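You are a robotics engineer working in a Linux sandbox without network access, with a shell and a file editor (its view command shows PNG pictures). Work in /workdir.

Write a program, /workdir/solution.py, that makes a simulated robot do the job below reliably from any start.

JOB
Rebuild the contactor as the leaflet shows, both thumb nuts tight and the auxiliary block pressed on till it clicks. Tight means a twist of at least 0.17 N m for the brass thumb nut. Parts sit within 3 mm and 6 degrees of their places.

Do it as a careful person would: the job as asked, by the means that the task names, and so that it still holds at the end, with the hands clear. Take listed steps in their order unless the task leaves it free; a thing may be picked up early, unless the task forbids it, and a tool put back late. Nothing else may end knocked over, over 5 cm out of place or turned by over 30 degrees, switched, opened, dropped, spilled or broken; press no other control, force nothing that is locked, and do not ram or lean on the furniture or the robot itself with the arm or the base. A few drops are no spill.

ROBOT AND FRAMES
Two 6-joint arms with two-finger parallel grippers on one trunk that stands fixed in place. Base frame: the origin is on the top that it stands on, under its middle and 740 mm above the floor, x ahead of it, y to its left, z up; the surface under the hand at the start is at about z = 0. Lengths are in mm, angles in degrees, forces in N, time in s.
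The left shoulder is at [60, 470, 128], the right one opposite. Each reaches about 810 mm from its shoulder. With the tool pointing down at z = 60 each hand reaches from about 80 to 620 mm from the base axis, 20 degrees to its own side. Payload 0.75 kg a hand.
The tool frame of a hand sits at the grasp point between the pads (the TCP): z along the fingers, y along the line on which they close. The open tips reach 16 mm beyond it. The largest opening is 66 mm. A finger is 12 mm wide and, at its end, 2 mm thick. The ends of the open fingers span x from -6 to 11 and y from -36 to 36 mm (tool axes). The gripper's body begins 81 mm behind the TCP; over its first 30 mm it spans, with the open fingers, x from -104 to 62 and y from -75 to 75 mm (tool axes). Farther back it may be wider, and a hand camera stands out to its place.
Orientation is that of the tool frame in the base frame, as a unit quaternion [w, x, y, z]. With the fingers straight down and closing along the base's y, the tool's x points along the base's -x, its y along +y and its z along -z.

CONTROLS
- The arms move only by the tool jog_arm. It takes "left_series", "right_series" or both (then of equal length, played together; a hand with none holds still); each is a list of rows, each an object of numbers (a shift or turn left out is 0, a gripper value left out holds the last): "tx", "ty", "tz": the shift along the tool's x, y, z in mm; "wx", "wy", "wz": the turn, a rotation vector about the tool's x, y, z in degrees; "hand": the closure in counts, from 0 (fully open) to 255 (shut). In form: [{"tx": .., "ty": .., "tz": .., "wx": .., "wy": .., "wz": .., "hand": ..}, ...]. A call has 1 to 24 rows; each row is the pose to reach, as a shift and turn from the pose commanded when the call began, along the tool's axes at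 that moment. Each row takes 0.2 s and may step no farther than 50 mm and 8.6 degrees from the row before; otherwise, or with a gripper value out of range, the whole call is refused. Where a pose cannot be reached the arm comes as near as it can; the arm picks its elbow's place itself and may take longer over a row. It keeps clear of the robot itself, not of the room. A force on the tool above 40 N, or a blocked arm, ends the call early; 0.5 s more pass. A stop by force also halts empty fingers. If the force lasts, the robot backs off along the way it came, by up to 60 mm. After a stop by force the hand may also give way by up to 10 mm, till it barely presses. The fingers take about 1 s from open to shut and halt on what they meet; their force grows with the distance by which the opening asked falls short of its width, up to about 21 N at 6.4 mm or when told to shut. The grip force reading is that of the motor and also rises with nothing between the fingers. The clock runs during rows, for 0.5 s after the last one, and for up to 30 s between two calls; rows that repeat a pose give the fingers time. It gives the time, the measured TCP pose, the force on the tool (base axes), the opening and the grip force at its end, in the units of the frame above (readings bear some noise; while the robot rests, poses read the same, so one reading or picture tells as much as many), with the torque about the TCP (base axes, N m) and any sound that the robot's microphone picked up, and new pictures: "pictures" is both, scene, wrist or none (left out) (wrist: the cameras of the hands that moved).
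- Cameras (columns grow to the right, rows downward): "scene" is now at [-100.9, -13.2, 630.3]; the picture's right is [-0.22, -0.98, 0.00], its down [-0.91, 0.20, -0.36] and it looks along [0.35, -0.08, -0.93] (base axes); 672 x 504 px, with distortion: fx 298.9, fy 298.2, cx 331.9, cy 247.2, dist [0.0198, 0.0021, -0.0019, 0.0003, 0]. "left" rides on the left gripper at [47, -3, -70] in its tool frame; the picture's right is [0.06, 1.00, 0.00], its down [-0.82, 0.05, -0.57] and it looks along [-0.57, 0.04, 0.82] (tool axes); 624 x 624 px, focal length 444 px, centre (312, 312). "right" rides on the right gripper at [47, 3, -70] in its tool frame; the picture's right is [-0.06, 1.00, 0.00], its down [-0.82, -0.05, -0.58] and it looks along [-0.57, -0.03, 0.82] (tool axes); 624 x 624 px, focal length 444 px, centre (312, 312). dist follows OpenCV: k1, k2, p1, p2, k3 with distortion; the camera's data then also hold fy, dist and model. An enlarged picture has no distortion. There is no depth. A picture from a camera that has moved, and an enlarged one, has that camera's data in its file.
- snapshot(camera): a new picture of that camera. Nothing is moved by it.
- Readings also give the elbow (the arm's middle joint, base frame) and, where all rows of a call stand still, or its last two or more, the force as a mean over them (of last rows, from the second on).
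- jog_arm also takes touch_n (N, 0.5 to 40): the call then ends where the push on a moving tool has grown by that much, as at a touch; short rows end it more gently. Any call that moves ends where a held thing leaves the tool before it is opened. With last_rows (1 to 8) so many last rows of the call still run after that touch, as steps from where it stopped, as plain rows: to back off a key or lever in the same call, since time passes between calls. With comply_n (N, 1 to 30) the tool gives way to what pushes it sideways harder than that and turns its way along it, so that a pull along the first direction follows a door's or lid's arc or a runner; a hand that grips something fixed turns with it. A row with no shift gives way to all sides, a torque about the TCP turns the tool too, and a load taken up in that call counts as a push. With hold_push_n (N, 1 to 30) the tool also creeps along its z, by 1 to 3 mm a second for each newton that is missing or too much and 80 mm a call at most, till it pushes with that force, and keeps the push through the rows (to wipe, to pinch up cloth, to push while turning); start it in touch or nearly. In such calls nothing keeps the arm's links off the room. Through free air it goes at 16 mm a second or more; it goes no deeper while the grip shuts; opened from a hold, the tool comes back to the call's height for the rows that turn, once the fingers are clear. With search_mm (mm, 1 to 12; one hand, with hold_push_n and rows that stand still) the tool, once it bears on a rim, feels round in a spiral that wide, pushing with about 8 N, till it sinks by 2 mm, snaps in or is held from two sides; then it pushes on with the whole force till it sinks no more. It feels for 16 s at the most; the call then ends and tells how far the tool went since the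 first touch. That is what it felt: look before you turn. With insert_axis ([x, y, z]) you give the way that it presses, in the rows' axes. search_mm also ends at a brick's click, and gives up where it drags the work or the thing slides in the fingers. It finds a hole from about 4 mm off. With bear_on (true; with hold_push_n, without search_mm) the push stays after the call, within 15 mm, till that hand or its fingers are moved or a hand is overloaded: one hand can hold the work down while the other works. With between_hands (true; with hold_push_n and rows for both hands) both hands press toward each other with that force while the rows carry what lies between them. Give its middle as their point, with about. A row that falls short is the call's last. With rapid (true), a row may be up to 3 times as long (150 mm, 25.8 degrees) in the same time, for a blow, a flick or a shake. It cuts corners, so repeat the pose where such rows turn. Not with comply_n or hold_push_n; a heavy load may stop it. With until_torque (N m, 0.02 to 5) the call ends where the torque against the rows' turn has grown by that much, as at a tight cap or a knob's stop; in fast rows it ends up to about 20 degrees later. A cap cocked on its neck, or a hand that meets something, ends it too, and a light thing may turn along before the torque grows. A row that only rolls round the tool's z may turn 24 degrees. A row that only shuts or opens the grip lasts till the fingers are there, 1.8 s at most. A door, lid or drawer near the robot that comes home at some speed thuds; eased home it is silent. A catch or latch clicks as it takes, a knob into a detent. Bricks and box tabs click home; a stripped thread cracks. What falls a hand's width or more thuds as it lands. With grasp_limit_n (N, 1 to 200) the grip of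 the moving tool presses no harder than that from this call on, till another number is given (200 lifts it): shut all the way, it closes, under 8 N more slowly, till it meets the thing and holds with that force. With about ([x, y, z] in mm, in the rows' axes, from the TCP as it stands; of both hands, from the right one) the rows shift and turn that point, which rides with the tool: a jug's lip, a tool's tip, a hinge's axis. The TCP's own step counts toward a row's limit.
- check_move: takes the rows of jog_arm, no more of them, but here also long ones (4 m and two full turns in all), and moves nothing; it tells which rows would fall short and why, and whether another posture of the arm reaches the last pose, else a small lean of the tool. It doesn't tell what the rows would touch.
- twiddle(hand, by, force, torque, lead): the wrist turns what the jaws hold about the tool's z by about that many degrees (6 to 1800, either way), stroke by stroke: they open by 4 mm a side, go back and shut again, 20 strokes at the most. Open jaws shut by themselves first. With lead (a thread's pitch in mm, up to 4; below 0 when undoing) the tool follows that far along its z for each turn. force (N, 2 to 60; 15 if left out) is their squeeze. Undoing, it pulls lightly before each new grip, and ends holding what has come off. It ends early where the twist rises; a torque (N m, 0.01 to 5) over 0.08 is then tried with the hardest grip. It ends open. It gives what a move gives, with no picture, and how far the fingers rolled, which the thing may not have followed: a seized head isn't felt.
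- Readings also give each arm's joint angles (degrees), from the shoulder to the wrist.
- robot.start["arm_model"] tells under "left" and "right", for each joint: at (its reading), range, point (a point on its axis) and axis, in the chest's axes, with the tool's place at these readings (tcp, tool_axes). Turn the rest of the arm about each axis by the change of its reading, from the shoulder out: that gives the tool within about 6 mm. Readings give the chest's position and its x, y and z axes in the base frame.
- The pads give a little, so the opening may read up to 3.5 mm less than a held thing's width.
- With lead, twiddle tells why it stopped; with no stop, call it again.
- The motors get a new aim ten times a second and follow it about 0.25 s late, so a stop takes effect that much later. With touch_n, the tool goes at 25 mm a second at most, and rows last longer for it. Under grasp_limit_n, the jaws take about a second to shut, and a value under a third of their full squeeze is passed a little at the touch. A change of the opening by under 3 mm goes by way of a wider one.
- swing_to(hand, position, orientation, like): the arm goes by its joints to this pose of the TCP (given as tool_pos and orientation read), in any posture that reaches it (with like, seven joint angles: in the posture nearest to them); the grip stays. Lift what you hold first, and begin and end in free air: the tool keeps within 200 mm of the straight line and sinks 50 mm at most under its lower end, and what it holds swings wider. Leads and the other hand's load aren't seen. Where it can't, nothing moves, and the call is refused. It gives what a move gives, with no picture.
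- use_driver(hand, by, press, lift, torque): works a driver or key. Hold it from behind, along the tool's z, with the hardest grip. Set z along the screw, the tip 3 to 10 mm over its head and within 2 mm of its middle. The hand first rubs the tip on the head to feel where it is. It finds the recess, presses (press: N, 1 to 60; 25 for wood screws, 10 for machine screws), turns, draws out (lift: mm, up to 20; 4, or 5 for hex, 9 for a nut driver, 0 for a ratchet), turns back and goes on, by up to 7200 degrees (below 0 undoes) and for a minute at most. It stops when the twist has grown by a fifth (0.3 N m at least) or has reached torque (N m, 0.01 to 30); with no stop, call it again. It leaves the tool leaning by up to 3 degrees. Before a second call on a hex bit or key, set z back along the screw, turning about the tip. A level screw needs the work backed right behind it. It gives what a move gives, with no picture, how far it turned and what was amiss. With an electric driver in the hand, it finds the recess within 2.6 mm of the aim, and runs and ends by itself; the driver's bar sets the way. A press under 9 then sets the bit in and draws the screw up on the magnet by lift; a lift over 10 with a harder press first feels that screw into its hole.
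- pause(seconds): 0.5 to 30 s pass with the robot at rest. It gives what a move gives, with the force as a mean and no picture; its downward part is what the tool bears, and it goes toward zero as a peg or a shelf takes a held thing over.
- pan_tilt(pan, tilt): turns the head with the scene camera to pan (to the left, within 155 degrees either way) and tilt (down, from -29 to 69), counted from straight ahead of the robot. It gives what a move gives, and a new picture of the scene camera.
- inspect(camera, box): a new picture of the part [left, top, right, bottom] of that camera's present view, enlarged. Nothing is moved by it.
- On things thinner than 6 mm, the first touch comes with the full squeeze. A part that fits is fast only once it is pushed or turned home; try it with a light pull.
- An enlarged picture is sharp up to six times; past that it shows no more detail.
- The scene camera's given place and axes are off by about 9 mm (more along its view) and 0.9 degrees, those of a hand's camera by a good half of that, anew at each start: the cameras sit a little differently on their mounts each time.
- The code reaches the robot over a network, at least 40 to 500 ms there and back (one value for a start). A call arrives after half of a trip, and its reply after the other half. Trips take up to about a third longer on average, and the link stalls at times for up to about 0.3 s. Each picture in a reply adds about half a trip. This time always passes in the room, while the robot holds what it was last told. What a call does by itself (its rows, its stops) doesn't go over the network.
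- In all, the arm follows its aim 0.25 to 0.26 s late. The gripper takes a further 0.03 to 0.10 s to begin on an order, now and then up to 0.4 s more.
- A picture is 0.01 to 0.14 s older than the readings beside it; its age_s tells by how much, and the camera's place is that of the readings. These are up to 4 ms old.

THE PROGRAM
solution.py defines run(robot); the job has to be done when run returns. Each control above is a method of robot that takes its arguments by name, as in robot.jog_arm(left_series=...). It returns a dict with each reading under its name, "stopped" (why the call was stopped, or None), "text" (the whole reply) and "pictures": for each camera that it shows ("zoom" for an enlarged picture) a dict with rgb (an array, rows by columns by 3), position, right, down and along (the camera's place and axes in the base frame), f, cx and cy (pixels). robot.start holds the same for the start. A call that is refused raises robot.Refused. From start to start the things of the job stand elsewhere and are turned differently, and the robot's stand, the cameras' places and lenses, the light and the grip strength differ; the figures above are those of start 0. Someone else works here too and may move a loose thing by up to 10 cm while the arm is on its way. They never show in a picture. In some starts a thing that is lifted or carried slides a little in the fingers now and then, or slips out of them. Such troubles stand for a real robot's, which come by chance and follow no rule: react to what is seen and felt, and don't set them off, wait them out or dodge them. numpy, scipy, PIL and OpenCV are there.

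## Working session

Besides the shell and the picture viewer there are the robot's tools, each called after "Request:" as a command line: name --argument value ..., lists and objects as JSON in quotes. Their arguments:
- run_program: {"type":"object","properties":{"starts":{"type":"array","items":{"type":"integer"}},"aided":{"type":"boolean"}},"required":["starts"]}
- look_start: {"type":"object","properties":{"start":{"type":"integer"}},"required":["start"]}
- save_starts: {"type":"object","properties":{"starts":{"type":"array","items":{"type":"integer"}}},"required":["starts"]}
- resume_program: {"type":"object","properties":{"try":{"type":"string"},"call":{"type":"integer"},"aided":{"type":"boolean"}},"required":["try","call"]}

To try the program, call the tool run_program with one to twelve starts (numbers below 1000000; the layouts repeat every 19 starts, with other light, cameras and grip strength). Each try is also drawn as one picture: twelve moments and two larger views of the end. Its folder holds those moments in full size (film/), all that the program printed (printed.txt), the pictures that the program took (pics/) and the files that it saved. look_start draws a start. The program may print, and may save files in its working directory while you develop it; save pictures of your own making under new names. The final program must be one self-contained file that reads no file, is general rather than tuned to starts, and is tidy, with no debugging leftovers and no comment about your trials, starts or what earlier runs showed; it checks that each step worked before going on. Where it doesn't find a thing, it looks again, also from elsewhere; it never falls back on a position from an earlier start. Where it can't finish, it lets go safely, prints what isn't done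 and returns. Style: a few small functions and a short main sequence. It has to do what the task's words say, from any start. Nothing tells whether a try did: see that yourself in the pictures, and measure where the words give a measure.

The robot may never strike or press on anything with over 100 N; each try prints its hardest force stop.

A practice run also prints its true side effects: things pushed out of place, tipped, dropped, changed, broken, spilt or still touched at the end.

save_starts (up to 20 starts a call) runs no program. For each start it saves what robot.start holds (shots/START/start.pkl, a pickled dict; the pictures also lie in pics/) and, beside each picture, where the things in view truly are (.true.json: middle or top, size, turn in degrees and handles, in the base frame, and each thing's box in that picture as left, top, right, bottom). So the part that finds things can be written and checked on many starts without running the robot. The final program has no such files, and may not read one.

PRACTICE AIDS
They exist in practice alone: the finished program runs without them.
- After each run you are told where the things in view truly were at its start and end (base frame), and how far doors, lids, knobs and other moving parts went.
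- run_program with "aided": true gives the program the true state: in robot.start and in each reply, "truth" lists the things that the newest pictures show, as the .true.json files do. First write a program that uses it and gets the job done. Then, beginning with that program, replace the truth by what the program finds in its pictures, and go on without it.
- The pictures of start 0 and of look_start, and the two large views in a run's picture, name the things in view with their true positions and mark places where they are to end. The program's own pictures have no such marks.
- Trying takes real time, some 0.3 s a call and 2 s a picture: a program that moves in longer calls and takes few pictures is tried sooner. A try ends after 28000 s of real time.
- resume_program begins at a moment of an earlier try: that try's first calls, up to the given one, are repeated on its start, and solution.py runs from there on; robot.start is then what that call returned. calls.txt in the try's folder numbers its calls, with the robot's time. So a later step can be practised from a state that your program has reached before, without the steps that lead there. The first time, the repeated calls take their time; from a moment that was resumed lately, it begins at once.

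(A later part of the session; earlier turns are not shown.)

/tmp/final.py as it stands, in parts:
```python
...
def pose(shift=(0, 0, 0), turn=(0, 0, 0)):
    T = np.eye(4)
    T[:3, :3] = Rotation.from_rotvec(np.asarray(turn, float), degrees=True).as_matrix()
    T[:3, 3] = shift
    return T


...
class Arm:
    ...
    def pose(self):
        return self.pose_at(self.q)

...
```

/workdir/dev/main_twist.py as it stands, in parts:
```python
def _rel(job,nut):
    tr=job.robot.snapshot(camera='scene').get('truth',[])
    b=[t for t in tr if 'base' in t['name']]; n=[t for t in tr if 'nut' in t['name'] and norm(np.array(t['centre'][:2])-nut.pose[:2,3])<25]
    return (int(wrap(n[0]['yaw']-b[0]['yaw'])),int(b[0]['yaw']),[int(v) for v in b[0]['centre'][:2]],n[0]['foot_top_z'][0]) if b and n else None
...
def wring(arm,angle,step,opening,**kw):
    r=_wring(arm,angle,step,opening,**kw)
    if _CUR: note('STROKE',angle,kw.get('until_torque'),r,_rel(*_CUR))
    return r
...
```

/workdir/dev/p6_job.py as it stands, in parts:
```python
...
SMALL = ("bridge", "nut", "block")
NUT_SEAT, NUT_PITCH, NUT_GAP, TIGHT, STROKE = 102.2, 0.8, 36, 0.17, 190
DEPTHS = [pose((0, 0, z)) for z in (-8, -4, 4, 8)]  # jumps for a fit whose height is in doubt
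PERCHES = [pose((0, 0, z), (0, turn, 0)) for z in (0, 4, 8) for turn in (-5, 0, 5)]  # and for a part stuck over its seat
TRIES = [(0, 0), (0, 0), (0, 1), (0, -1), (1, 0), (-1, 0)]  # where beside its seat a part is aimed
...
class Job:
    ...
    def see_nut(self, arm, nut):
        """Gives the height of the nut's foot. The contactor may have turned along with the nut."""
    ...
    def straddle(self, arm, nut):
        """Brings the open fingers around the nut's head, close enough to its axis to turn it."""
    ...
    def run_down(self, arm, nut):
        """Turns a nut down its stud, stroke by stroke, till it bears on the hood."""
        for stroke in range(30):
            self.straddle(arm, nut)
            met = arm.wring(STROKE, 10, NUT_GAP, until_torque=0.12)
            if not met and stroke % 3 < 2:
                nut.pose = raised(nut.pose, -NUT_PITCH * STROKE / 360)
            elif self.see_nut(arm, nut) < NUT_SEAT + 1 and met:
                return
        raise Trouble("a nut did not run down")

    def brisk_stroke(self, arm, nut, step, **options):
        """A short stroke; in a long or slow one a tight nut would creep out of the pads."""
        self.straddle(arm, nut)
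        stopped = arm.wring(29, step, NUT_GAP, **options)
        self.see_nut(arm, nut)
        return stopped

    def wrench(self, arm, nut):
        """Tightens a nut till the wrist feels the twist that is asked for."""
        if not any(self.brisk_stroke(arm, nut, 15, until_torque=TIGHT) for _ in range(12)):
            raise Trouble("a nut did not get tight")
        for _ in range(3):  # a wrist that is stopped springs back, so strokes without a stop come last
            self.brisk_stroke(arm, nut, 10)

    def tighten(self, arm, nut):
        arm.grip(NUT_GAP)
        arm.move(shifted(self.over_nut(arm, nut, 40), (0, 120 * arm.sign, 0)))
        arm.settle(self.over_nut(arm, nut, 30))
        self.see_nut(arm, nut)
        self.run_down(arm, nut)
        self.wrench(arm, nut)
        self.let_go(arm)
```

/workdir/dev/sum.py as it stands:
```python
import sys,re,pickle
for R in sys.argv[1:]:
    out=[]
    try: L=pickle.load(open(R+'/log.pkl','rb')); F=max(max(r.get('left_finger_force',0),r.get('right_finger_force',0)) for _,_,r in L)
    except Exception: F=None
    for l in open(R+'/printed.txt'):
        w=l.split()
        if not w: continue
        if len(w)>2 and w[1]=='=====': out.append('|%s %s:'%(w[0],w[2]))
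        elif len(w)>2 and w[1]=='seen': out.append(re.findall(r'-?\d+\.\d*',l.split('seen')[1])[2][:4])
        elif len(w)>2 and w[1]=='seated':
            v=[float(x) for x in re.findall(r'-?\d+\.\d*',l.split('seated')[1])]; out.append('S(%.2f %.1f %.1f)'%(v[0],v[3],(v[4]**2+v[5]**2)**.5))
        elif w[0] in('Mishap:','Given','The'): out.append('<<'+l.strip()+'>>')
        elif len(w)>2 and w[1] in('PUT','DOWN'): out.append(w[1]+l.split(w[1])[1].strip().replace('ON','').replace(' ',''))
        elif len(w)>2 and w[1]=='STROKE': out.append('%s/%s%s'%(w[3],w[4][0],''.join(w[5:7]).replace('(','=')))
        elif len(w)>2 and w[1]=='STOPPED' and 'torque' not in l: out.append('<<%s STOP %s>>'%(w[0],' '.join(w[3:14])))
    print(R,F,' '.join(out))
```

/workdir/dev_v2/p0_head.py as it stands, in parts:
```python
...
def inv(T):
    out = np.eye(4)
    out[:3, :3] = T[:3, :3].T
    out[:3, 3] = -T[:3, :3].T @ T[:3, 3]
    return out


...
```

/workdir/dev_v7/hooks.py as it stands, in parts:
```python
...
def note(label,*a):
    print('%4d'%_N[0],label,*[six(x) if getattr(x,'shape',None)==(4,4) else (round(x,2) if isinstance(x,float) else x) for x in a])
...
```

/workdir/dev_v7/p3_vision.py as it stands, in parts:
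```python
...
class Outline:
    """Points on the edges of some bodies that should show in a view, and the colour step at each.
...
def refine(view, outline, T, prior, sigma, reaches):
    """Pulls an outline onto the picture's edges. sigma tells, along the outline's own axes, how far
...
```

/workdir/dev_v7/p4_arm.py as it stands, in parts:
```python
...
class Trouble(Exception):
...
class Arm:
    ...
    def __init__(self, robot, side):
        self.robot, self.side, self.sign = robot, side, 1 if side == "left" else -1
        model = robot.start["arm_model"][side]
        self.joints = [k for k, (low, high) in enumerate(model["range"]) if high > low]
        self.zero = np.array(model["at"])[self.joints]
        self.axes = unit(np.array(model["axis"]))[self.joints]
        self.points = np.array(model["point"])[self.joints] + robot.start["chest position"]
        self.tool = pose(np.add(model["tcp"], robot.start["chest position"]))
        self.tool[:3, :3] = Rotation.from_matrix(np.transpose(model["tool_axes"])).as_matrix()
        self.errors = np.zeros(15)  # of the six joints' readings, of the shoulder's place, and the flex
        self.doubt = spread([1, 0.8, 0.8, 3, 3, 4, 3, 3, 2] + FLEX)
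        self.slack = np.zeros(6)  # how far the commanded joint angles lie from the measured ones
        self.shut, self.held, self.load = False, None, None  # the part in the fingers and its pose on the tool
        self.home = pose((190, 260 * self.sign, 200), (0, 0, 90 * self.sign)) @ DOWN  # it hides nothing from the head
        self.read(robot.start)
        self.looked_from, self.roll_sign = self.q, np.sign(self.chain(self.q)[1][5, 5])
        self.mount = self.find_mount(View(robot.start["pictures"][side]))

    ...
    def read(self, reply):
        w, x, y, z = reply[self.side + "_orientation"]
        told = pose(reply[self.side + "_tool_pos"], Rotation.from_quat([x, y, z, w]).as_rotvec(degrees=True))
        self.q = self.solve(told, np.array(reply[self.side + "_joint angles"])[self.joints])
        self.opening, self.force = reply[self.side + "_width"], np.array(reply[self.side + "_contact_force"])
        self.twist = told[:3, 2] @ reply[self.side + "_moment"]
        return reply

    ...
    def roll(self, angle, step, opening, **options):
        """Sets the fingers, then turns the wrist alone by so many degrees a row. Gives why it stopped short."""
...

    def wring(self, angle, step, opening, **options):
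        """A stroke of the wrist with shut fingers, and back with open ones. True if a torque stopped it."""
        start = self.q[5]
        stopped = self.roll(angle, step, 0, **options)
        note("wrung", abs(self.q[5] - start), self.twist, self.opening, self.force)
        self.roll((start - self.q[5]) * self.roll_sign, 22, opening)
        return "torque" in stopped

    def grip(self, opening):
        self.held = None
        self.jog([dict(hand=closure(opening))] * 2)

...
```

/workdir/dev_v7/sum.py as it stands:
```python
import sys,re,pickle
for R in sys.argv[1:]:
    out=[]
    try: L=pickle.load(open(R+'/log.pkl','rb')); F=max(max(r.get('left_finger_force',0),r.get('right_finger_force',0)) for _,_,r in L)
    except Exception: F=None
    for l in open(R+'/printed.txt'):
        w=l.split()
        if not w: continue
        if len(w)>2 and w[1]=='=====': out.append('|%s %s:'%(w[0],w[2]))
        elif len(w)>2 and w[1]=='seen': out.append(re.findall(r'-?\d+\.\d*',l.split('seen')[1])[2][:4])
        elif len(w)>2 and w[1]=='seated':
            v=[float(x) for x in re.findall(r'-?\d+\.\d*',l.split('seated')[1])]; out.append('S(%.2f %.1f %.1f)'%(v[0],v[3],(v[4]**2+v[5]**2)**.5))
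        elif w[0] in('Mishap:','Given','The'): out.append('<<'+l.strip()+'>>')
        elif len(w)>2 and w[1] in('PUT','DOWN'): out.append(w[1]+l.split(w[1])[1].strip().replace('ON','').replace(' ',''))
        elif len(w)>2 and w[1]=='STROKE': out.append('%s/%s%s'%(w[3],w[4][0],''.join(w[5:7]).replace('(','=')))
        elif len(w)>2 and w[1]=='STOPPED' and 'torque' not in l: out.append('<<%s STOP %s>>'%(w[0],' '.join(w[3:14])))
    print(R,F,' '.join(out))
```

```bash
cd /workdir; python3 - <<'E'
p='dev/p4_arm.py'; s=open(p).read()
old=s[s.index('    def wring(self'):s.index('    def grip(self')]
new='''    def wring(self, angle, step, opening, **options):
        """A stroke of the wrist with shut fingers, and back with open ones. Gives whether a torque stopped it,
        and the twist at its end, less the wrist's own friction, which shows on the way back."""
        start = self.q + self.slack
        stopped, twist = self.roll(angle, step, 0, **options), -self.twist
        self.roll((start - self.q - self.slack)[5] * self.roll_sign, 22, opening)
        self.frictions.append(self.twist)
        note("wrung", angle, twist, np.mean(self.frictions), self.force)
        return "torque" in stopped, twist - np.mean(self.frictions)

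'''
s=s.replace(old,new)
s=s.replace("""        self.shut, self.held, self.load =""","""        self.frictions = []  # of the wrist, in N m
        self.shut, self.held, self.load =""")
open(p,'w').write(s)
p='dev/p6_job.py'; s=open(p).read()
old=s[s.index('    def brisk_stroke(self'):s.index('    def tighten(self')]
new='''    def wrench(self, arm, nut):
        """Tightens a nut in short, brisk strokes; in long or slow ones it would creep out of the pads.
        Unless it soon stands much more than the twist that is asked for, it gets all of them."""
        twists = []
        for angle in TUGS:
            self.straddle(arm, nut)
            twists.append(arm.wring(angle, 24, NUT_GAP)[1])
            self.see_nut(arm, nut)
            if len(twists) > 2 and max(twists) > 1.4 * TIGHT:
                break
        if max(twists) < TIGHT:
            raise Trouble("a nut did not get tight")
        print(f"A nut is tight: it stood {max(twists):.2f} N m.")

'''
s=s.replace(old,new).replace("met = arm.wring(STROKE","met, _ = arm.wring(STROKE")
s=s.replace("102.2, 0.8, 36, 0.17, 190\n","102.2, 0.8, 36, 0.17, 190\nTUGS = (29, 23, 35) + (47, 39, 43) * 3  # the strokes that tighten a nut, in degrees\n")
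open(p,'w').write(s)
p='dev/main_twist.py'; s=open(p).read()
s=s.replace("note('STROKE',angle,kw.get('until_torque'),r,_rel(*_CUR))","note('STROKE',angle,'%.2f'%r[1],'-',_rel(*_CUR))")
open(p,'w').write(s)
E
sed -i "s/elif w\[0\] in('Mishap:','Given','The')/elif w[0] in('Mishap:','Given','The','A')/" dev/sum.py
python3 final.py /tmp/final.py; for n in 457 468 847 1018 458 469 852 1023; do sed -n ${n}p /tmp/final.py | awk -v n=$n 'length>120{print n": "$0}'; done; awk 'length>120{print FNR": "$0}' /tmp/final.py
```

```text
unused: ['_', '__init__', 'run']
undefined: ['Rotation', 'cv2', 'inv', 'np', 'refusal', 'trouble']
long: [457, 468, 851, 1022] lines 1401
457:         T, _ = refine(view, Outline(view, bodies, T, others), T, start, sigma, (2 + 2.5 * shrink, 2 + 1.5 * shrink, 3.5))
468:     """Like locate, but it also tries some jumps, along the bodies' own axes, and takes those that fit clearly better."""
457:         T, _ = refine(view, Outline(view, bodies, T, others), T, start, sigma, (2 + 2.5 * shrink, 2 + 1.5 * shrink, 3.5))
468:     """Like locate, but it also tries some jumps, along the bodies' own axes, and takes those that fit clearly better."""
851: PERCHES = [pose((0, 0, z), (0, turn, 0)) for z in (0, 4, 8) for turn in (-5, 0, 5)]  # and for a part stuck over its seat
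1022:         jumps = [pads @ pose((0, 0, z), (0, turn, 0)) @ inv(pads) for z in (-1.5, 1.5, 4) for turn in (-12, -6, -2, 2, 6, 12)]
```

```bash
cd /workdir; python3 - <<'E'
p='dev/p3_vision.py'; s=open(p).read()
s=s.replace("""        T, _ = refine(view, Outline(view, bodies, T, others), T, start, sigma, (2 + 2.5 * shrink, 2 + 1.5 * shrink, 3.5))
""","""        reaches = 2 + 2.5 * shrink, 2 + 1.5 * shrink, 3.5
        T, _ = refine(view, Outline(view, bodies, T, others), T, start, sigma, reaches)
""")
s=s.replace("Like locate, but it also tries some jumps, along the bodies' own axes, and takes those that fit clearly better.","Like locate, but it also tries some jumps along the bodies' own axes, and takes any that fit clearly better.")
open(p,'w').write(s)
p='dev/p6_job.py'; s=open(p).read()
s=s.replace("  # and for a part stuck over its seat","  # for a part stuck over its seat")
s=s.replace("""        jumps = [pads @ pose((0, 0, z), (0, turn, 0)) @ inv(pads) for z in (-1.5, 1.5, 4) for turn in (-12, -6, -2, 2, 6, 12)]
""","""        jumps = [pads @ pose((0, 0, z), (0, turn, 0)) @ inv(pads)
                 for z in (-1.5, 1.5, 4) for turn in (-12, -6, -2, 2, 6, 12)]
""")
open(p,'w').write(s)
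E
python3 final.py /tmp/final.py; ./build.sh dev/main_twist.py '_SAVE=False'
```

```text
unused: ['_', '__init__', 'run']
undefined: ['Rotation', 'cv2', 'inv', 'np', 'refusal', 'trouble']
long: [] lines 1403
```

Request:
run_program --starts '[24,28,32,33,34,35,36,37]' --aided true

```text
start 24: the program ran to its end; ended at 1492 s after 983 calls; force stops 0; side effects: none; picture: runs/038_start24/film.png
truly, at the start (base frame, mm): contactor base middle [198.0, 31.0, 57.0], turned -70.0 degrees; iron core middle [29.0, 235.0, 28.0], turned -87.0 degrees; yellow coil middle [100.0, 224.0, 21.0], turned -101.0 degrees; red armature middle [177.0, 233.0, 31.0], turned -97.0 degrees; brown contact deck middle [83.0, -172.0, 16.0], turned -95.0 degrees; grey arc hood middle [172.0, -185.0, 25.0], turned -102.0 degrees; copper contact bridge middle [34.0, 331.0, 15.0], turned -88.0 degrees; copper contact bridge middle [106.0, 327.0, 15.0], turned -105.0 degrees; copper contact bridge middle [177.0, 323.0, 15.0], turned -84.0 degrees; brass thumb nut middle [66.0, -273.0, 18.0], turned -98.0 degrees; brass thumb nut middle [128.0, -282.0, 18.0], turned -98.0 degrees; white auxiliary block middle [208.0, -286.0, 27.0], turned -90.0 degrees; contactor leaflet middle [479.0, 94.0, 133.0], turned -100.0 degrees; magnet board middle [103.0, 279.0, 5.0], turned -93.0 degrees; housing board middle [146.0, -214.0, 9.0], turned -98.0 degrees
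truly, at the end (base frame, mm): contactor base middle [198.0, 34.0, 57.0], turned -69.0 degrees; iron core middle [198.0, 33.0, 31.0], turned -70.0 degrees; yellow coil middle [198.0, 32.0, 36.0], turned -69.0 degrees; brown contact deck middle [198.0, 34.0, 76.0], turned -70.0 degrees; grey arc hood middle [198.0, 34.0, 94.0], turned -69.0 degrees; brass thumb nut middle [182.0, 77.0, 109.0], turned -124.0 degrees; brass thumb nut middle [214.0, -10.0, 109.0], turned -104.0 degrees; white auxiliary block middle [198.0, 34.0, 118.0], turned -70.0 degrees; housing board middle [146.0, -214.0, 9.0], turned -98.0 degrees; magnet board middle [107.0, 278.0, 5.0], turned -93.0 degrees; contactor leaflet middle [479.0, 94.0, 133.0], turned -100.0 degrees

start 28: the program ran to its end; ended at 2294 s after 1118 calls; force stops 0; side effects: none; picture: runs/038_start28/film.png
truly, at the start (base frame, mm): contactor base middle [168.0, 44.0, 57.0], turned -80.0 degrees; iron core middle [23.0, 234.0, 28.0], turned -91.0 degrees; yellow coil middle [94.0, 218.0, 21.0], turned -105.0 degrees; red armature middle [171.0, 222.0, 31.0], turned -101.0 degrees; brown contact deck middle [55.0, -135.0, 16.0], turned -87.0 degrees; grey arc hood middle [145.0, -134.0, 25.0], turned -94.0 degrees; copper contact bridge middle [35.0, 329.0, 15.0], turned -92.0 degrees; copper contact bridge middle [106.0, 321.0, 15.0], turned -109.0 degrees; copper contact bridge middle [178.0, 312.0, 15.0], turned -88.0 degrees; brass thumb nut middle [54.0, -237.0, 18.0], turned -90.0 degrees; brass thumb nut middle [116.0, -236.0, 18.0], turned -90.0 degrees; white auxiliary block middle [196.0, -228.0, 27.0], turned -82.0 degrees; contactor leaflet middle [450.0, 78.0, 133.0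], turned -103.0 degrees; magnet board middle [101.0, 273.0, 5.0], turned -97.0 degrees
truly, at the end (base frame, mm): contactor base middle [164.0, 65.0, 57.0], turned -90.0 degrees; iron core middle [165.0, 65.0, 31.0], turned -90.0 degrees; yellow coil middle [164.0, 64.0, 36.0], turned -89.0 degrees; brown contact deck middle [164.0, 66.0, 76.0], turned -90.0 degrees; grey arc hood middle [164.0, 66.0, 94.0], turned -90.0 degrees; brass thumb nut middle [164.0, 111.0, 109.0], turned -109.0 degrees; brass thumb nut middle [165.0, 19.0, 109.0], turned -115.0 degrees; white auxiliary block middle [164.0, 66.0, 118.0], turned -89.0 degrees; magnet board middle [100.0, 273.0, 5.0], turned -97.0 degrees; housing board middle [124.0, -166.0, 9.0], turned -89.0 degrees; contactor leaflet middle [450.0, 78.0, 133.0], turned -103.0 degrees

start 32: the program ran to its end; ended at 2202 s after 1155 calls; force stops 0; side effects: none; picture: runs/038_start32/film.png
truly, at the start (base frame, mm): contactor base middle [165.0, 46.0, 57.0], turned -78.0 degrees; iron core middle [21.0, 233.0, 28.0], turned -90.0 degrees; yellow coil middle [92.0, 219.0, 21.0], turned -104.0 degrees; red armature middle [169.0, 225.0, 31.0], turned -100.0 degrees; brown contact deck middle [63.0, -153.0, 16.0], turned -95.0 degrees; grey arc hood middle [152.0, -166.0, 25.0], turned -102.0 degrees; copper contact bridge middle [30.0, 329.0, 15.0], turned -91.0 degrees; copper contact bridge middle [102.0, 322.0, 15.0], turned -108.0 degrees; copper contact bridge middle [174.0, 315.0, 15.0], turned -87.0 degrees; brass thumb nut middle [46.0, -253.0, 18.0], turned -98.0 degrees; brass thumb nut middle [107.0, -262.0, 18.0], turned -98.0 degrees; white auxiliary block middle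 [188.0, -266.0, 27.0], turned -90.0 degrees; magnet board middle [97.0, 274.0, 5.0], turned -96.0 degrees; housing board middle [125.0, -194.0, 9.0], turned -98.0 degrees
truly, at the end (base frame, mm): contactor base middle [167.0, 61.0, 57.0], turned -86.0 degrees; yellow coil middle [168.0, 60.0, 36.0], turned -86.0 degrees; brown contact deck middle [167.0, 60.0, 76.0], turned -86.0 degrees; grey arc hood middle [167.0, 60.0, 94.0], turned -86.0 degrees; brass thumb nut middle [163.0, 106.0, 109.0], turned -121.0 degrees; brass thumb nut middle [170.0, 15.0, 109.0], turned -120.0 degrees; white auxiliary block middle [167.0, 60.0, 118.0], turned -85.0 degrees; magnet board middle [98.0, 274.0, 5.0], turned -96.0 degrees; housing board middle [126.0, -195.0, 9.0], turned -98.0 degrees; contactor leaflet middle [464.0, 3.0, 133.0], turned -98.0 degrees

start 33: the program ran to its end; ended at 2246 s after 1171 calls; force stops 0; side effects: none; picture: runs/038_start33/film.png
truly, at the start (base frame, mm): contactor base middle [200.0, 38.0, 57.0], turned -98.0 degrees; iron core middle [35.0, 225.0, 28.0], turned -88.0 degrees; yellow coil middle [107.0, 213.0, 21.0], turned -102.0 degrees; red armature middle [183.0, 221.0, 31.0], turned -98.0 degrees; brown contact deck middle [49.0, -156.0, 16.0], turned -90.0 degrees; grey arc hood middle [139.0, -160.0, 25.0], turned -97.0 degrees; copper contact bridge middle [42.0, 321.0, 15.0], turned -89.0 degrees; copper contact bridge middle [114.0, 316.0, 15.0], turned -106.0 degrees; copper contact bridge middle [186.0, 311.0, 15.0], turned -85.0 degrees; brass thumb nut middle [42.0, -258.0, 18.0], turned -93.0 degrees; brass thumb nut middle [104.0, -261.0, 18.0], turned -93.0 degrees; white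 auxiliary block middle [185.0, -256.0, 27.0], turned -85.0 degrees; magnet board middle [111.0, 268.0, 5.0], turned -94.0 degrees; housing board middle [115.0, -191.0, 9.0], turned -93.0 degrees
truly, at the end (base frame, mm): contactor base middle [197.0, 57.0, 57.0], turned -112.0 degrees; yellow coil middle [197.0, 56.0, 36.0], turned -112.0 degrees; brown contact deck middle [197.0, 57.0, 76.0], turned -113.0 degrees; grey arc hood middle [197.0, 57.0, 94.0], turned -113.0 degrees; brass thumb nut middle [214.0, 99.0, 109.0], turned -143.0 degrees; brass thumb nut middle [179.0, 14.0, 109.0], turned -113.0 degrees; white auxiliary block middle [197.0, 57.0, 118.0], turned -112.0 degrees; magnet board middle [117.0, 266.0, 5.0], turned -95.0 degrees; housing board middle [116.0, -191.0, 9.0], turned -93.0 degrees; contactor leaflet middle [435.0, -32.0, 133.0], turned -97.0 degrees

start 34: the program ran to its end; ended at 1893 s after 1166 calls; force stops 0; side effects: none; picture: runs/038_start34/film.png
truly, at the start (base frame, mm): contactor base middle [203.0, 46.0, 57.0], turned -107.0 degrees; iron core middle [39.0, 244.0, 28.0], turned -90.0 degrees; yellow coil middle [110.0, 229.0, 21.0], turned -104.0 degrees; red armature middle [187.0, 234.0, 31.0], turned -100.0 degrees; brown contact deck middle [24.0, -174.0, 16.0], turned -77.0 degrees; grey arc hood middle [112.0, -157.0, 25.0], turned -84.0 degrees; copper contact bridge middle [50.0, 339.0, 15.0], turned -91.0 degrees; copper contact bridge middle [121.0, 331.0, 15.0], turned -108.0 degrees; copper contact bridge middle [193.0, 323.0, 15.0], turned -87.0 degrees; brass thumb nut middle [40.0, -274.0, 18.0], turned -80.0 degrees; brass thumb nut middle [101.0, -263.0, 18.0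], turned -80.0 degrees; white auxiliary block middle [178.0, -241.0, 27.0], turned -72.0 degrees; magnet board middle [116.0, 284.0, 5.0], turned -96.0 degrees; contactor leaflet middle [463.0, -57.0, 133.0], turned -77.0 degrees
truly, at the end (base frame, mm): contactor base middle [199.0, 61.0, 57.0], turned -117.0 degrees; yellow coil middle [199.0, 61.0, 36.0], turned -118.0 degrees; brown contact deck middle [199.0, 62.0, 76.0], turned -117.0 degrees; grey arc hood middle [199.0, 62.0, 94.0], turned -117.0 degrees; brass thumb nut middle [220.0, 102.0, 109.0], turned -111.0 degrees; brass thumb nut middle [178.0, 20.0, 109.0], turned -110.0 degrees; white auxiliary block middle [199.0, 62.0, 118.0], turned -117.0 degrees; magnet board middle [116.0, 284.0, 5.0], turned -96.0 degrees; housing board middle [96.0, -193.0, 9.0], turned -80.0 degrees; contactor leaflet middle [463.0, -57.0, 133.0], turned -77.0 degrees

start 35: the program ran to its end; ended at 2283 s after 1088 calls; force stops 0; side effects: none; picture: runs/038_start35/film.png
truly, at the start (base frame, mm): contactor base middle [140.0, 44.0, 57.0], turned -86.0 degrees; iron core middle [62.0, 219.0, 28.0], turned -75.0 degrees; yellow coil middle [134.0, 224.0, 21.0], turned -89.0 degrees; red armature middle [207.0, 249.0, 31.0], turned -85.0 degrees; brown contact deck middle [109.0, -149.0, 16.0], turned -108.0 degrees; grey arc hood middle [193.0, -180.0, 25.0], turned -115.0 degrees; copper contact bridge middle [47.0, 313.0, 15.0], turned -76.0 degrees; copper contact bridge middle [118.0, 325.0, 15.0], turned -93.0 degrees; copper contact bridge middle [189.0, 337.0, 15.0], turned -72.0 degrees; brass thumb nut middle [71.0, -244.0, 18.0], turned -111.0 degrees; brass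 thumb nut middle [130.0, -265.0, 18.0], turned -111.0 degrees; white auxiliary block middle [207.0, -286.0, 27.0], turned -103.0 degrees; housing board middle [162.0, -203.0, 9.0], turned -111.0 degrees; magnet board middle [125.0, 278.0, 5.0], turned -81.0 degrees
truly, at the end (base frame, mm): contactor base middle [140.0, 44.0, 57.0], turned -86.0 degrees; iron core middle [140.0, 44.0, 31.0], turned -86.0 degrees; yellow coil middle [141.0, 43.0, 36.0], turned -86.0 degrees; red armature middle [140.0, 44.0, 74.0], turned -85.0 degrees; brown contact deck middle [82.0, -4.0, 11.0], turned -86.0 degrees; grey arc hood middle [193.0, -180.0, 25.0], turned -115.0 degrees; copper contact bridge middle [47.0, 313.0, 15.0], turned -76.0 degrees; copper contact bridge middle [118.0, 325.0, 15.0], turned -93.0 degrees; copper contact bridge middle [189.0, 337.0, 15.0], turned -72.0 degrees; brass thumb nut middle [71.0, -243.0, 18.0], turned -110.0 degrees; brass thumb nut middle [129.0, -265.0, 18.0], turned -110.0 degrees; white auxiliary block middle [207.0, -286.0, 27.0], turned -103.0 degrees; magnet board middle [125.0, 278.0, 5.0], turned -81.0 degrees; housing board middle [161.0, -202.0, 9.0], turned -110.0 degrees; contactor leaflet middle [446.0, -7.0, 133.0], turned -85.0 degrees

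start 36: the program ran to its end; ended at 1574 s after 1113 calls; force stops 0; side effects: none; picture: runs/038_start36/film.png
truly, at the start (base frame, mm): contactor base middle [159.0, 58.0, 57.0], turned -75.0 degrees; iron core middle [55.0, 220.0, 28.0], turned -83.0 degrees; yellow coil middle [127.0, 214.0, 21.0], turned -97.0 degrees; red armature middle [203.0, 228.0, 31.0], turned -93.0 degrees; brown contact deck middle [46.0, -136.0, 16.0], turned -85.0 degrees; grey arc hood middle [136.0, -134.0, 25.0], turned -92.0 degrees; copper contact bridge middle [53.0, 316.0, 15.0], turned -84.0 degrees; copper contact bridge middle [125.0, 317.0, 15.0], turned -101.0 degrees; copper contact bridge middle [197.0, 318.0, 15.0], turned -80.0 degrees; brass thumb nut middle [47.0, -238.0, 18.0], turned -88.0 degrees; brass thumb nut middle [109.0, -237.0, 18.0], turned -88.0 degrees; white auxiliary block middle [189.0, -226.0, 27.0], turned -80.0 degrees; magnet board middle [126.0, 269.0, 5.0], turned -89.0 degrees
truly, at the end (base frame, mm): contactor base middle [162.0, 67.0, 57.0], turned -78.0 degrees; yellow coil middle [162.0, 67.0, 36.0], turned -77.0 degrees; brown contact deck middle [162.0, 68.0, 76.0], turned -78.0 degrees; grey arc hood middle [162.0, 68.0, 94.0], turned -78.0 degrees; brass thumb nut middle [152.0, 112.0, 109.0], turned -126.0 degrees; brass thumb nut middle [171.0, 22.0, 109.0], turned -114.0 degrees; white auxiliary block middle [162.0, 68.0, 118.0], turned -78.0 degrees; magnet board middle [126.0, 269.0, 5.0], turned -89.0 degrees; housing board middle [116.0, -167.0, 9.0], turned -88.0 degrees; contactor leaflet middle [466.0, -12.0, 133.0], turned -110.0 degrees

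start 37: the program ran to its end; ended at 1418 s after 834 calls; force stops 0; side effects: none; picture: runs/038_start37/film.png
truly, at the start (base frame, mm): contactor base middle [164.0, -40.0, 57.0], turned -96.0 degrees; iron core middle [52.0, 137.0, 28.0], turned -72.0 degrees; yellow coil middle [124.0, 145.0, 21.0], turned -86.0 degrees; red armature middle [195.0, 173.0, 31.0], turned -82.0 degrees; brown contact deck middle [26.0, -247.0, 16.0], turned -94.0 degrees; grey arc hood middle [115.0, -258.0, 25.0], turned -101.0 degrees; copper contact bridge middle [32.0, 230.0, 15.0], turned -73.0 degrees; copper contact bridge middle [102.0, 245.0, 15.0], turned -90.0 degrees; copper contact bridge middle [173.0, 260.0, 15.0], turned -69.0 degrees; brass thumb nut middle [11.0, -348.0, 18.0], turned -97.0 degrees; brass thumb nut middle [73.0, -355.0, 18.0], turned -97.0 degrees; white auxiliary block middle [153.0, -357.0, 27.0], turned -89.0 degrees; contactor leaflet middle [413.0, -122.0, 133.0], turned -78.0 degrees; magnet board middle [112.0, 198.0, 5.0], turned -78.0 degrees; housing board middle [90.0, -287.0, 9.0], turned -97.0 degrees
truly, at the end (base frame, mm): contactor base middle [163.0, -37.0, 57.0], turned -97.0 degrees; yellow coil middle [163.0, -38.0, 36.0], turned -97.0 degrees; brown contact deck middle [163.0, -37.0, 76.0], turned -97.0 degrees; grey arc hood middle [163.0, -37.0, 94.0], turned -97.0 degrees; brass thumb nut middle [169.0, 9.0, 109.0], turned 118.0 degrees; brass thumb nut middle [157.0, -82.0, 109.0], turned -135.0 degrees; white auxiliary block middle [163.0, -37.0, 118.0], turned -97.0 degrees; magnet board middle [112.0, 198.0, 5.0], turned -78.0 degrees; housing board middle [90.0, -287.0, 9.0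], turned -97.0 degrees; contactor leaflet middle [413.0, -122.0, 133.0], turned -78.0 degrees
```

```bash
cd /workdir; python3 - <<'E'
s=open('dev/sum.py').read()
s=s.replace("""out.append('%s/%s%s'%(w[3],w[4][0],''.join(w[5:7]).replace('(','=')))""","""out.append('%s%s'%(w[3][1:],w[5].replace('(','=').rstrip(',')))""")
open('dev/sum.py','w').write(s)
E
python3 dev/sum.py runs/038_start* | cut -c1-1800
```

```text
runs/038_start24 22.9 |26 core: 0.17 S(0.73 0.4 0.2) |97 coil: 0.08 S(0.86 0.2 0.1) |161 armature: 0.36 S(0.75 0.2 0.1) |227 deck: 0.04 S(0.67 0.2 0.3) |283 bridge: 0.23 S(0.81 -0.8 3.7) |344 bridge: 0.23 S(0.82 1.3 0.8) |406 bridge: 0.49 S(0.83 1.3 1.2) |472 hood: -0.6 S(0.79 0.4 0.1) |522 nut: 0.4 -0.0 S(0.83 -0.1 0.7) PUT(-46,-70,[199,31],107.0) DOWN(-47,-69,[197,33],102.0) .10=-49 .20=-49 .10=-51 .17=-53 .16=-53 .18=-53 .21=-54 .11=-54 .15=-54 .21=-55 .08=-55 .17=-55 <<A nut is tight: it stood 0.21 N m.>> |719 nut: 4.81 4.91 6.51 -0.4 S(0.85 -0.8 1.4) PUT(-19,-70,[197,33],107.0) DOWN(-22,-70,[198,33],102.0) .15=-25 .08=-27 .20=-28 .19=-34 .20=-34 .24=-35 <<A nut is tight: it stood 0.24 N m.>> |930 block: 0.58 S(0.72 0.9 0.4) <<The contactor is rebuilt.>>
runs/038_start28 25.9 |25 core: 0.45 S(0.64 0.8 0.3) |98 coil: 23.9 0.45 S(0.75 0.5 0.1) |205 armature: <<Mishap: the armature is not where it was.>> 0.37 S(0.65 0.1 0.3) |294 deck: 0.61 S(0.65 0.8 0.2) |346 bridge: 0.89 S(0.87 -0.7 1.2) |395 bridge: 0.44 S(0.86 -0.7 1.4) |455 bridge: 0.32 S(0.75 2.3 1.0) |522 hood: -0.9 S(0.80 0.2 0.2) |576 nut: 0.16 0.47 S(0.79 0.0 1.3) PUT(-4,-80,[168,44],107.0) DOWN(-3,-80,[167,51],102.0) .15=-15 .15=-15 .10=-15 .13=-17 .14=-17 .03=-18 .20=-18 .08=-18 .15=-19 .15=-19 .07=-19 .08=-19 <<A nut is tight: it stood 0.20 N m.>> |863 nut: -0.0 S(0.79 -0.3 1.4) PUT(-6,-86,[166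,58],107.0) DOWN(-10,-87,[164,62],102.0) .24=-20 .20=-20 .06=-21 .14=-23 .11=-23 .07=-23 .13=-24 .14=-24 .14=-24 .10=-25 .17=-25 .08=-25 <<A nut is tight: it stood 0.24 N m.>> |1050 block: 1.04 S(0.66 1.3 0.6) <<The contactor is rebuilt.>>
runs/038_start32 24.8 |26 core: 0.28 S(0.65 0.7 0.3) |92 coil: 0.23 S(0.71 -0.0 0.6) |157 armature: 0.27 S(0.64 -0.1 0.6) |224 deck: 0.21 S(0.66 -0.1 0.1) |287 bridge: <<Mishap: the bridge has slid in the fingers.>> 0.02 S(0.73 1.3 1.2) |401 bridge: 0.64 S(0.71 1.5 1.2) |469 bridge: 0.4 S(0.88 -0.7 2.5) |522 hood: 0.04 S(0.77 0.4 0.4) |580 nut: 0.49 -0.2 S(0.84 -0.3 0.9) PUT(-21,-78,[165,46],107.0) DOWN(-19,-79,[164,50],102.0) .23=-30 .11=-30 .23=-31 .11=-34 .17=-34 .06=-34 .12=-34 .23=-35 .18=-35 .09=-35 .20=-36 .03=-36 <<A nut is tight: it stood 0.23 N m.>> |861 nut: 0.24 S(0.90 -0.3 2.4) PUT(-17,-82,[167,53],107.0) DOWN(-21,-83,[165,58],102.0) .22=-28 .07=-29 .22=-30 .10=-31 .16=-32 .07=-32 .10=-32 .20=-33 .19=-33 .07=-33 .24=-34 <<A nut is tight: it stood 0.24 N m.>> |1088 block: 0.67 S(0.72 0.9 0.5) <<The contactor is rebuilt.>>
runs/038_start33 26.1 |26 core: 0.34 S(0.66 1.2 0.4) |91 coil: 0.32 S(0.74 0.3 0.5) |149 armature: 6.53 <<Mishap: the armature has slid in the fingers.>> 0.34 S(0.62 -0.9 0.7) |309 deck: -0.4 S(0.70 0.4 0.3) |362 bridge: 0.66 S(0.87 0.4 1.5) |409 bridge: 0.25 S(0.75 1.5 0.9) |452 bridge: <<Mishap: the bridge has slid in the fingers.>> 0.36 S(0.74 1.8 1.0) |558 hood: -0.7 S(0.84 0.2 0.2) |623 nut: 0.5 0.65 S(0.78 0.1 0.8) PUT(-13,-97,[200,37],107.0) DOWN(-11,-97,[199,38],102.0) .21=-20 .16=-22 .13=-26 .21=-26 .22=-26 .17=-28 .17=-27 .18=-28 .06=-29 .19=-30 .15=-31 .15=-31 <<A nut is tight: it stood 0.22 N m.>> |914 nut: 4.93 6.56 6.44 -0.2 S(0.83 -0.2 1.2) PUT(14,-113,[196,58],107.0) DOWN(12,-112,[197,57],102.0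) .18=2 .16=1 .25=-1 <<A nut is tight: it stood 0.25 N m.>> |1110 block: 0.69 S(0.70 0.9 0.4) <<The contactor is rebuilt.>>
runs/038_start34 24.9 |26 core: 0.29 S(0.68 0.5 0.1) |92 coil: <<Mishap: the coil is not where it was.>> 0.52 S(0.84 -0.6 0.6) |181 armature: 0.32 S(0.74 0.0 0.4) |239 deck: -0.0 S(0.66 0.3 0.2) |299 bridge: 0.34 S(0.88 -0.7 1.3) |362 bridge: 0.41 S(0.87 -0.7 0.9) |404 bridge: 7.52 0.36 S(0.78 1.4 0.8) |490 hood: -1.5 S(0.77 0.5 0.2) |557 nut: 0.46 0.13 S(0.72 -0.1 1.1) PUT(18,-107,[203,46],107.0) DOWN(21,-107,[203,48],102.0) .24=8 .18=7 .13=6 <<A nut is tight: it stood 0.24 N m.>> |750 nut: 0.39 S(0.84 -0.1 1.9) PUT(32,-107,[203,48],107.0) DOWN(30,-111,[199,54],102.0) .16=21 .10=20 .17=16 .16=16 .14=15 .10=16 .16=15 .14=15 .17=14 .12=13 .17=13 0.04=12 <<Mishap: a nut did not get tight.>> S(0.77 -4.8 0.5) PUT(12,-116,[199,60],102.0) DOWN(13,-116,[199,60],102.0) .19=12 .18=12 .13=12 .18=12 .11=12 .10=11 0.00=10 .08=9 .17=10 .19=8 .13=8 .13=7 <<A nut is tight: it stood 0.19 N m.>> |1113 block: 0.56 S(0.68 0.9 0.3) <<The contactor is rebuilt.>>
runs/038_start35 33.8 |25 core: 0.44 S(0.68 0.6 0.4) |96 coil: 0.06 S(0.83 0.5 0.1) |163 armature: 0.25 S(0.70 -0.1 0.5) |220 deck: <<Mishap: the deck has slid in the fingers.>> <<246 STOP stopped in row 6 (right hand): the held thing left the>> <<Mishap: the deck left the fingers.>> S(0.11 -2.5 1.1) <<Mishap: the deck is nowhere to be seen.>> S(0.12 -2.5 1.0) <<Mishap: the deck is nowhere to be seen.>> S(0.11 -2.2 1.0) <<Mishap: the deck is nowhere to be seen.>> S(0.16 -4.3 1.6) <<Mishap: the deck is nowhere to be seen.>> S(0.10 -1.9 0.4) <<Mishap: the deck is nowhere to be seen.>> S(0.11 -2.9 1.0) <<Mishap: the deck is nowhere to be seen.>> S(0.15 -3.6 1.7) <<Mishap: the deck is nowhere to be seen.>> S(0.11 -1.0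 1.3) <<Mishap: the deck is nowhere to be seen.>> <<Given up, as too many mishaps. Not fitted: deck, bridge, bridge, bridge, hood, nut, nut, block.>>
runs/038_start36 22.8 |26 core: 0.4 S(0.66 0.6 0.2) |100 coil: -0.0 S(0.78 0.4 0.4) |169 armature: 0.31 S(0.69 0.3 0.6) |232 deck: 0.74 S(0.68 0.6 0.7) |293 bridge: 0.74 S(0.81 0.9 0.9) |360 bridge: 0.35 S(0.74 1.5 0.9) |409 bridge: 0.67 S(0.87 -0.6 4.4) |458 hood: 1.08 S(0.70 -0.2 0.6) |508 nut: 0.09 5.05 6.44 5.75 5.7 5.9 -0.0 S(0.76 -0.5 0.4) PUT(-40,-75,[160,59],107.0) DOWN(-41,-76,[161,60],102.0) .17=-46 .27=-47 .13=-49 <<A nut is tight: it stood 0.27 N m.>> |759 nut: 6.24 4.9 6.26 -0.5 S(0.81 -0.7 1.5) PUT(-16,-76,[161,60],107.0) DOWN(-19,-77,[160,65],102.0) .23=-30 .22=-30 .15=-32 .15=-34 .20=-34 .10=-35 .10=-35 .18=-35 .12=-35 .12=-35 .21=-36 .13=-36 <<A nut is tight: it stood 0.23 N m.>> |1047 block: 0.56 S(0.73 1.0 0.5) <<The contactor is rebuilt.>>
runs/038_start37 33.8 |26 core: 0.21 S(0.61 0.9 0.4) |107 coil: 0.18 S(0.72 0.8 0.5) |173 armature: 0.13 S(0.61 -0.8 0.9) |240 deck: 0.11 S(0.73 0.1 0.4) |298 bridge: 0.2 S(0.74 1.3 1.6) |348 bridge: 0.01 S(0.75 1.0 0.9) |392 bridge: -0.2 S(0.75 1.5 1.6) |451 hood: 0.24 S(0.76 0.2 0.1) |507 nut: -1.8 S(0.50 -1.1 0.3) PUT(-126,-95,[164,-40],107.0) DOWN(-125,-95,[164,-38],102.0) .25=-143 .33=-144 .13=-145 <<A nut is tight: it stood 0.33 N m.>> |650 nut: -0.9 S(0.84 -1.2 0.6) PUT(-14,-97,[164,-36],107.0) DOWN(-15,-97,[163,-37],102.0) .32=-34 .17=-35 .37=-38 <<A nut is tight: it stood 0.37 N m.>> |777 block: 1. S(0.70 1.5 0.5) <<The contactor is rebuilt.>>
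```

```bash
cd /workdir; awk '$1>=220 && $1<=300' runs/038_start35/printed.txt | grep -vE "sink" | cut -c1-190 | awk '!/fit deck/ || $1<262' | head -70; ls runs/038_start35/pics | awk 'NR>=40 && NR<=75' | grep png | tr '\n' ' '
```

```text
 220    fit base 0.85 [-0.58  0.25  0.17  0.12  0.18  0.07] sd [0.05 0.02 0.07 0.02 0.04 0.03] 0.3s
 220 chi 1.36
 220    fit armature 0.7 [ 0.31 -0.03 -0.05 -0.19 -0.44 -0.12] sd [0.11 0.1  0.21 0.32 0.16 0.07] 0.2s
 220    fit armature 0.7 [ 0.31 -0.03 -0.05 -0.19 -0.44 -0.12] sd [0.11 0.1  0.21 0.32 0.16 0.07] 0.6s
 220 seated 0.7 [ 0.32 -0.02 -0.05 -0.19 -0.44 -0.15]
 220 ===== deck 0 70
 221 lean -5
 223    fit deck 0.7 [ 0.47  0.08 -1.58  0.47  0.08  0.67] sd [0.03 0.02 0.06 0.1  0.06 0.03] 0.3s
 223    fit deck 0.7 [ 0.5   0.09 -1.61  0.53  0.09  0.68] sd [0.03 0.02 0.06 0.1  0.06 0.03] 0.6s
 226    fit deck 0.6 [-0.15  0.64 -0.35 -0.06 -0.06  0.19] sd [0.02 0.01 0.03 0.07 0.04 0.02] 0.2s
 235 grip [ 0.72  0.22  1.02  0.01  0.21 -0.23] [1.7 1.  2. ] 0.0
 239    fit deck 0.54 [ 0.36 -0.16 -0.78  0.16 -0.41 -0.11] sd [0.02 0.01 0.03 0.06 0.03 0.02] 0.1s
 239    fit deck 0.54 [ 0.38 -0.16 -0.82  0.1  -0.47 -0.13] sd [0.02 0.01 0.02 0.06 0.03 0.02] 0.8s
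 239 load 55.3 [ 0.84 -0.06  1.64  0.35 -0.26 -0.29]
 242    fit deck 0.29 [-1.6  -0.57 -4.48 -2.03  0.86  0.01] sd [0.04 0.02 0.05 0.12 0.06 0.03] 0.3s
 242    fit deck 0.63 [-0.01  0.17 -6.59  1.09  0.68 -0.05] sd [0.02 0.01 0.02 0.06 0.03 0.02] 1.1s
 242    fit deck 0.63 [-0.    0.17 -6.59  1.09  0.68 -0.05] sd [0.02 0.01 0.02 0.06 0.03 0.02] 1.0s
 242 load 55.3 [ 1.21 -0.23  8.24 -0.72  0.43 -0.14]
 242    fit base 0.83 [-1.33 -1.14  0.08 -0.37  0.22  0.2 ] sd [0.1  0.06 0.1  0.03 0.06 0.06] 0.4s
 242 chi 2.06
 243 mishap TRUE deck 84 41 foot 121 tilt 1 yaw -86
 246 STOPPED jog_arm stopped in row 6 (right hand): the held thing left the tool; the commanded pose is now the measured one
 247 mishap TRUE deck 82 -4 foot 0 tilt 170 yaw -86
 258    fit fingers 0.83 [-14.84  -3.74  12.13   0.    -0.    -0.  ] sd [0.18 0.06 0.68 0.01 0.01 0.01] 0.2s
 258    fit base 0.64 [ 3.16 -1.45 -6.09  0.15 -0.16 -1.94] sd [0.04 0.1  0.24 0.05 0.04 0.04] 0.8s
 258    fit base 0.28 [16.37 -0.42 -3.98  1.59 -0.5  -1.37] sd [0.08 0.24 0.52 0.08 0.1  0.1 ] 0.8s
 258    fit base 0.11 [-4.49  1.6  -1.88 -0.37 -0.21  0.4 ] sd [0.36 0.11 0.93 0.12 0.14 0.11] 0.8s
 258    fit base 0.27 [16.3  14.68  2.5   1.71  1.28 82.  ] sd [0.12 0.18 0.41 0.07 0.15 0.09] 0.8s
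 258    fit base 0.26 [-21.3    0.46  -5.26   1.18   1.28 -13.48] sd [0.15 0.23 0.58 0.09 0.15 0.1 ] 0.8s
 258    fit base 0.09 [ 3.76  6.59  3.39 -0.2   0.1   6.06] sd [0.35 0.14 0.95 0.13 0.13 0.12] 0.7s
 258 search base 0.64 [   0.01    0.1    -1.09   -0.     -0.   -179.97]
 260    fit base 0.59 [-0.06 -0.05 -0.21 -0.02 -0.01 -0.  ] sd [0.09 0.03 0.1  0.03 0.05 0.04] 0.4s
 260 chi 0.14
 260    fit deck 0.11 [ 0.52  0.63 -2.5   1.1  -0.21  0.51] sd [0.12 0.17 0.36 0.98 0.71 0.11] 0.2s
 260    fit deck 0.15 [-2.41  0.49 -5.17 -0.05  0.81 -0.04] sd [0.12 0.06 0.32 0.32 0.24 0.07] 0.7s
 260 seated 0.11 [ 0.53  0.63 -2.5   1.1  -0.21  0.51]
 260    fit deck 0.34 [-0.25 -0.08  4.02 -1.53 -0.31 -2.19] sd [0.1  0.24 0.84 0.55 0.58 0.19] 0.2s
 260    fit deck 0.42 [-0.47 -8.66  3.67 -0.03  0.04 -1.8 ] sd [0.38 1.73 5.02 0.68 0.65 0.31] 0.2s
 260    fit deck 0.4 [-14.22   9.34  -0.61  -0.03   0.02 -13.91] sd [0.42 1.68 4.37 0.66 0.63 0.32] 0.2s
 260    fit deck 0.42 [-3.57 -7.86  2.36  0.01  0.07 10.13] sd [0.82 1.85 5.36 0.68 0.66 0.37] 0.2s
 260    fit deck 0.4 [13.29 -4.42  0.87  0.11  0.1   9.05] sd [0.09 2.25 4.14 0.68 0.49 0.24] 0.2s
 260    fit deck 0.45 [-3.07  8.22 -2.98  0.05  0.12  3.91] sd [1.01 0.23 2.55 0.61 0.62 0.29] 0.2s
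 260 from the head [(0.34, array([80.99, -4.75,  9.02, 93.81])), (0.0, array([146.85,  32.23,   8.67,  94.2 ])), (0.0, array([145.63,  54.72,   7.36,  94.13]))]
 264 EXAMINE deck [ 92.44 -11.55 144.41  -0.34   0.75  87.6 ] [([82.0, -4.0, 11.0], -86.0, 170)]
 267 EXAMINE deck [ 92.44 -11.55  94.3   -0.34   0.75  87.6 ] [([82.0, -4.0, 11.0], -86.0, 170)]
 271 EXAMINE deck [150.   0.   5.   0.   0.   0.] [([82.0, -4.0, 11.0], -86.0, 170)]
 271 sighted 0.42 [77.68 77.43  5.08  0.    0.   93.18]
 275 EXAMINE deck [77.68 77.43  5.08  0.    0.   93.18] [([82.0, -4.0, 11.0], -86.0, 170)]
 275 sighted 0.0 [145.34  43.32   4.44   0.     0.    92.28]
 279 EXAMINE deck [  60. -150.    5.    0.    0.    0.] [([82.0, -4.0, 11.0], -86.0, 170)]
 284 EXAMINE deck [240.   0.   5.   0.   0.   0.] [([82.0, -4.0, 11.0], -86.0, 170)]
 284 sighted 0.28 [373.3   21.53   7.21   0.     0.    94.24]
 284 sighted 0.0 [ 197.84 -160.52   12.98   -0.     -0.   -110.7 ]
 288 EXAMINE deck [ 150. -150.    5.    0.    0.    0.] [([82.0, -4.0, 11.0], -86.0, 170)]
 288 sighted 0.37 [ 51.51 -21.22   1.44   0.     0.    87.22]
 288 sighted 0.28 [ 55.37 -42.35   2.11   0.     0.     5.84]
 293 EXAMINE deck [ 60. 150.   5.   0.   0.   0.] [([82.0, -4.0, 11.0], -86.0, 170)]
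 293 sighted 0.34 [ 48.17 221.72  10.81   0.     0.    99.  ]
 297 EXAMINE deck [150. 150.   5.   0.   0.   0.] [([82.0, -4.0, 11.0], -86.0, 170)]
 297 sighted 0.43 [ 93.41 228.42   6.69   0.     0.    99.13]
058_left.png 078_left.png 1002_right.png 1003_scene.png 1007_left.png 1008_scene.png 1010_left.png 1011_scene.png 1012_scene.png 1016_scene.png 1017_zoom.png 1018_zoom.png 1019_zoom.png 1020_zoom.png 1021_zoom.png 1022_zoom.png 1024_left.png 1027_right.png 
```

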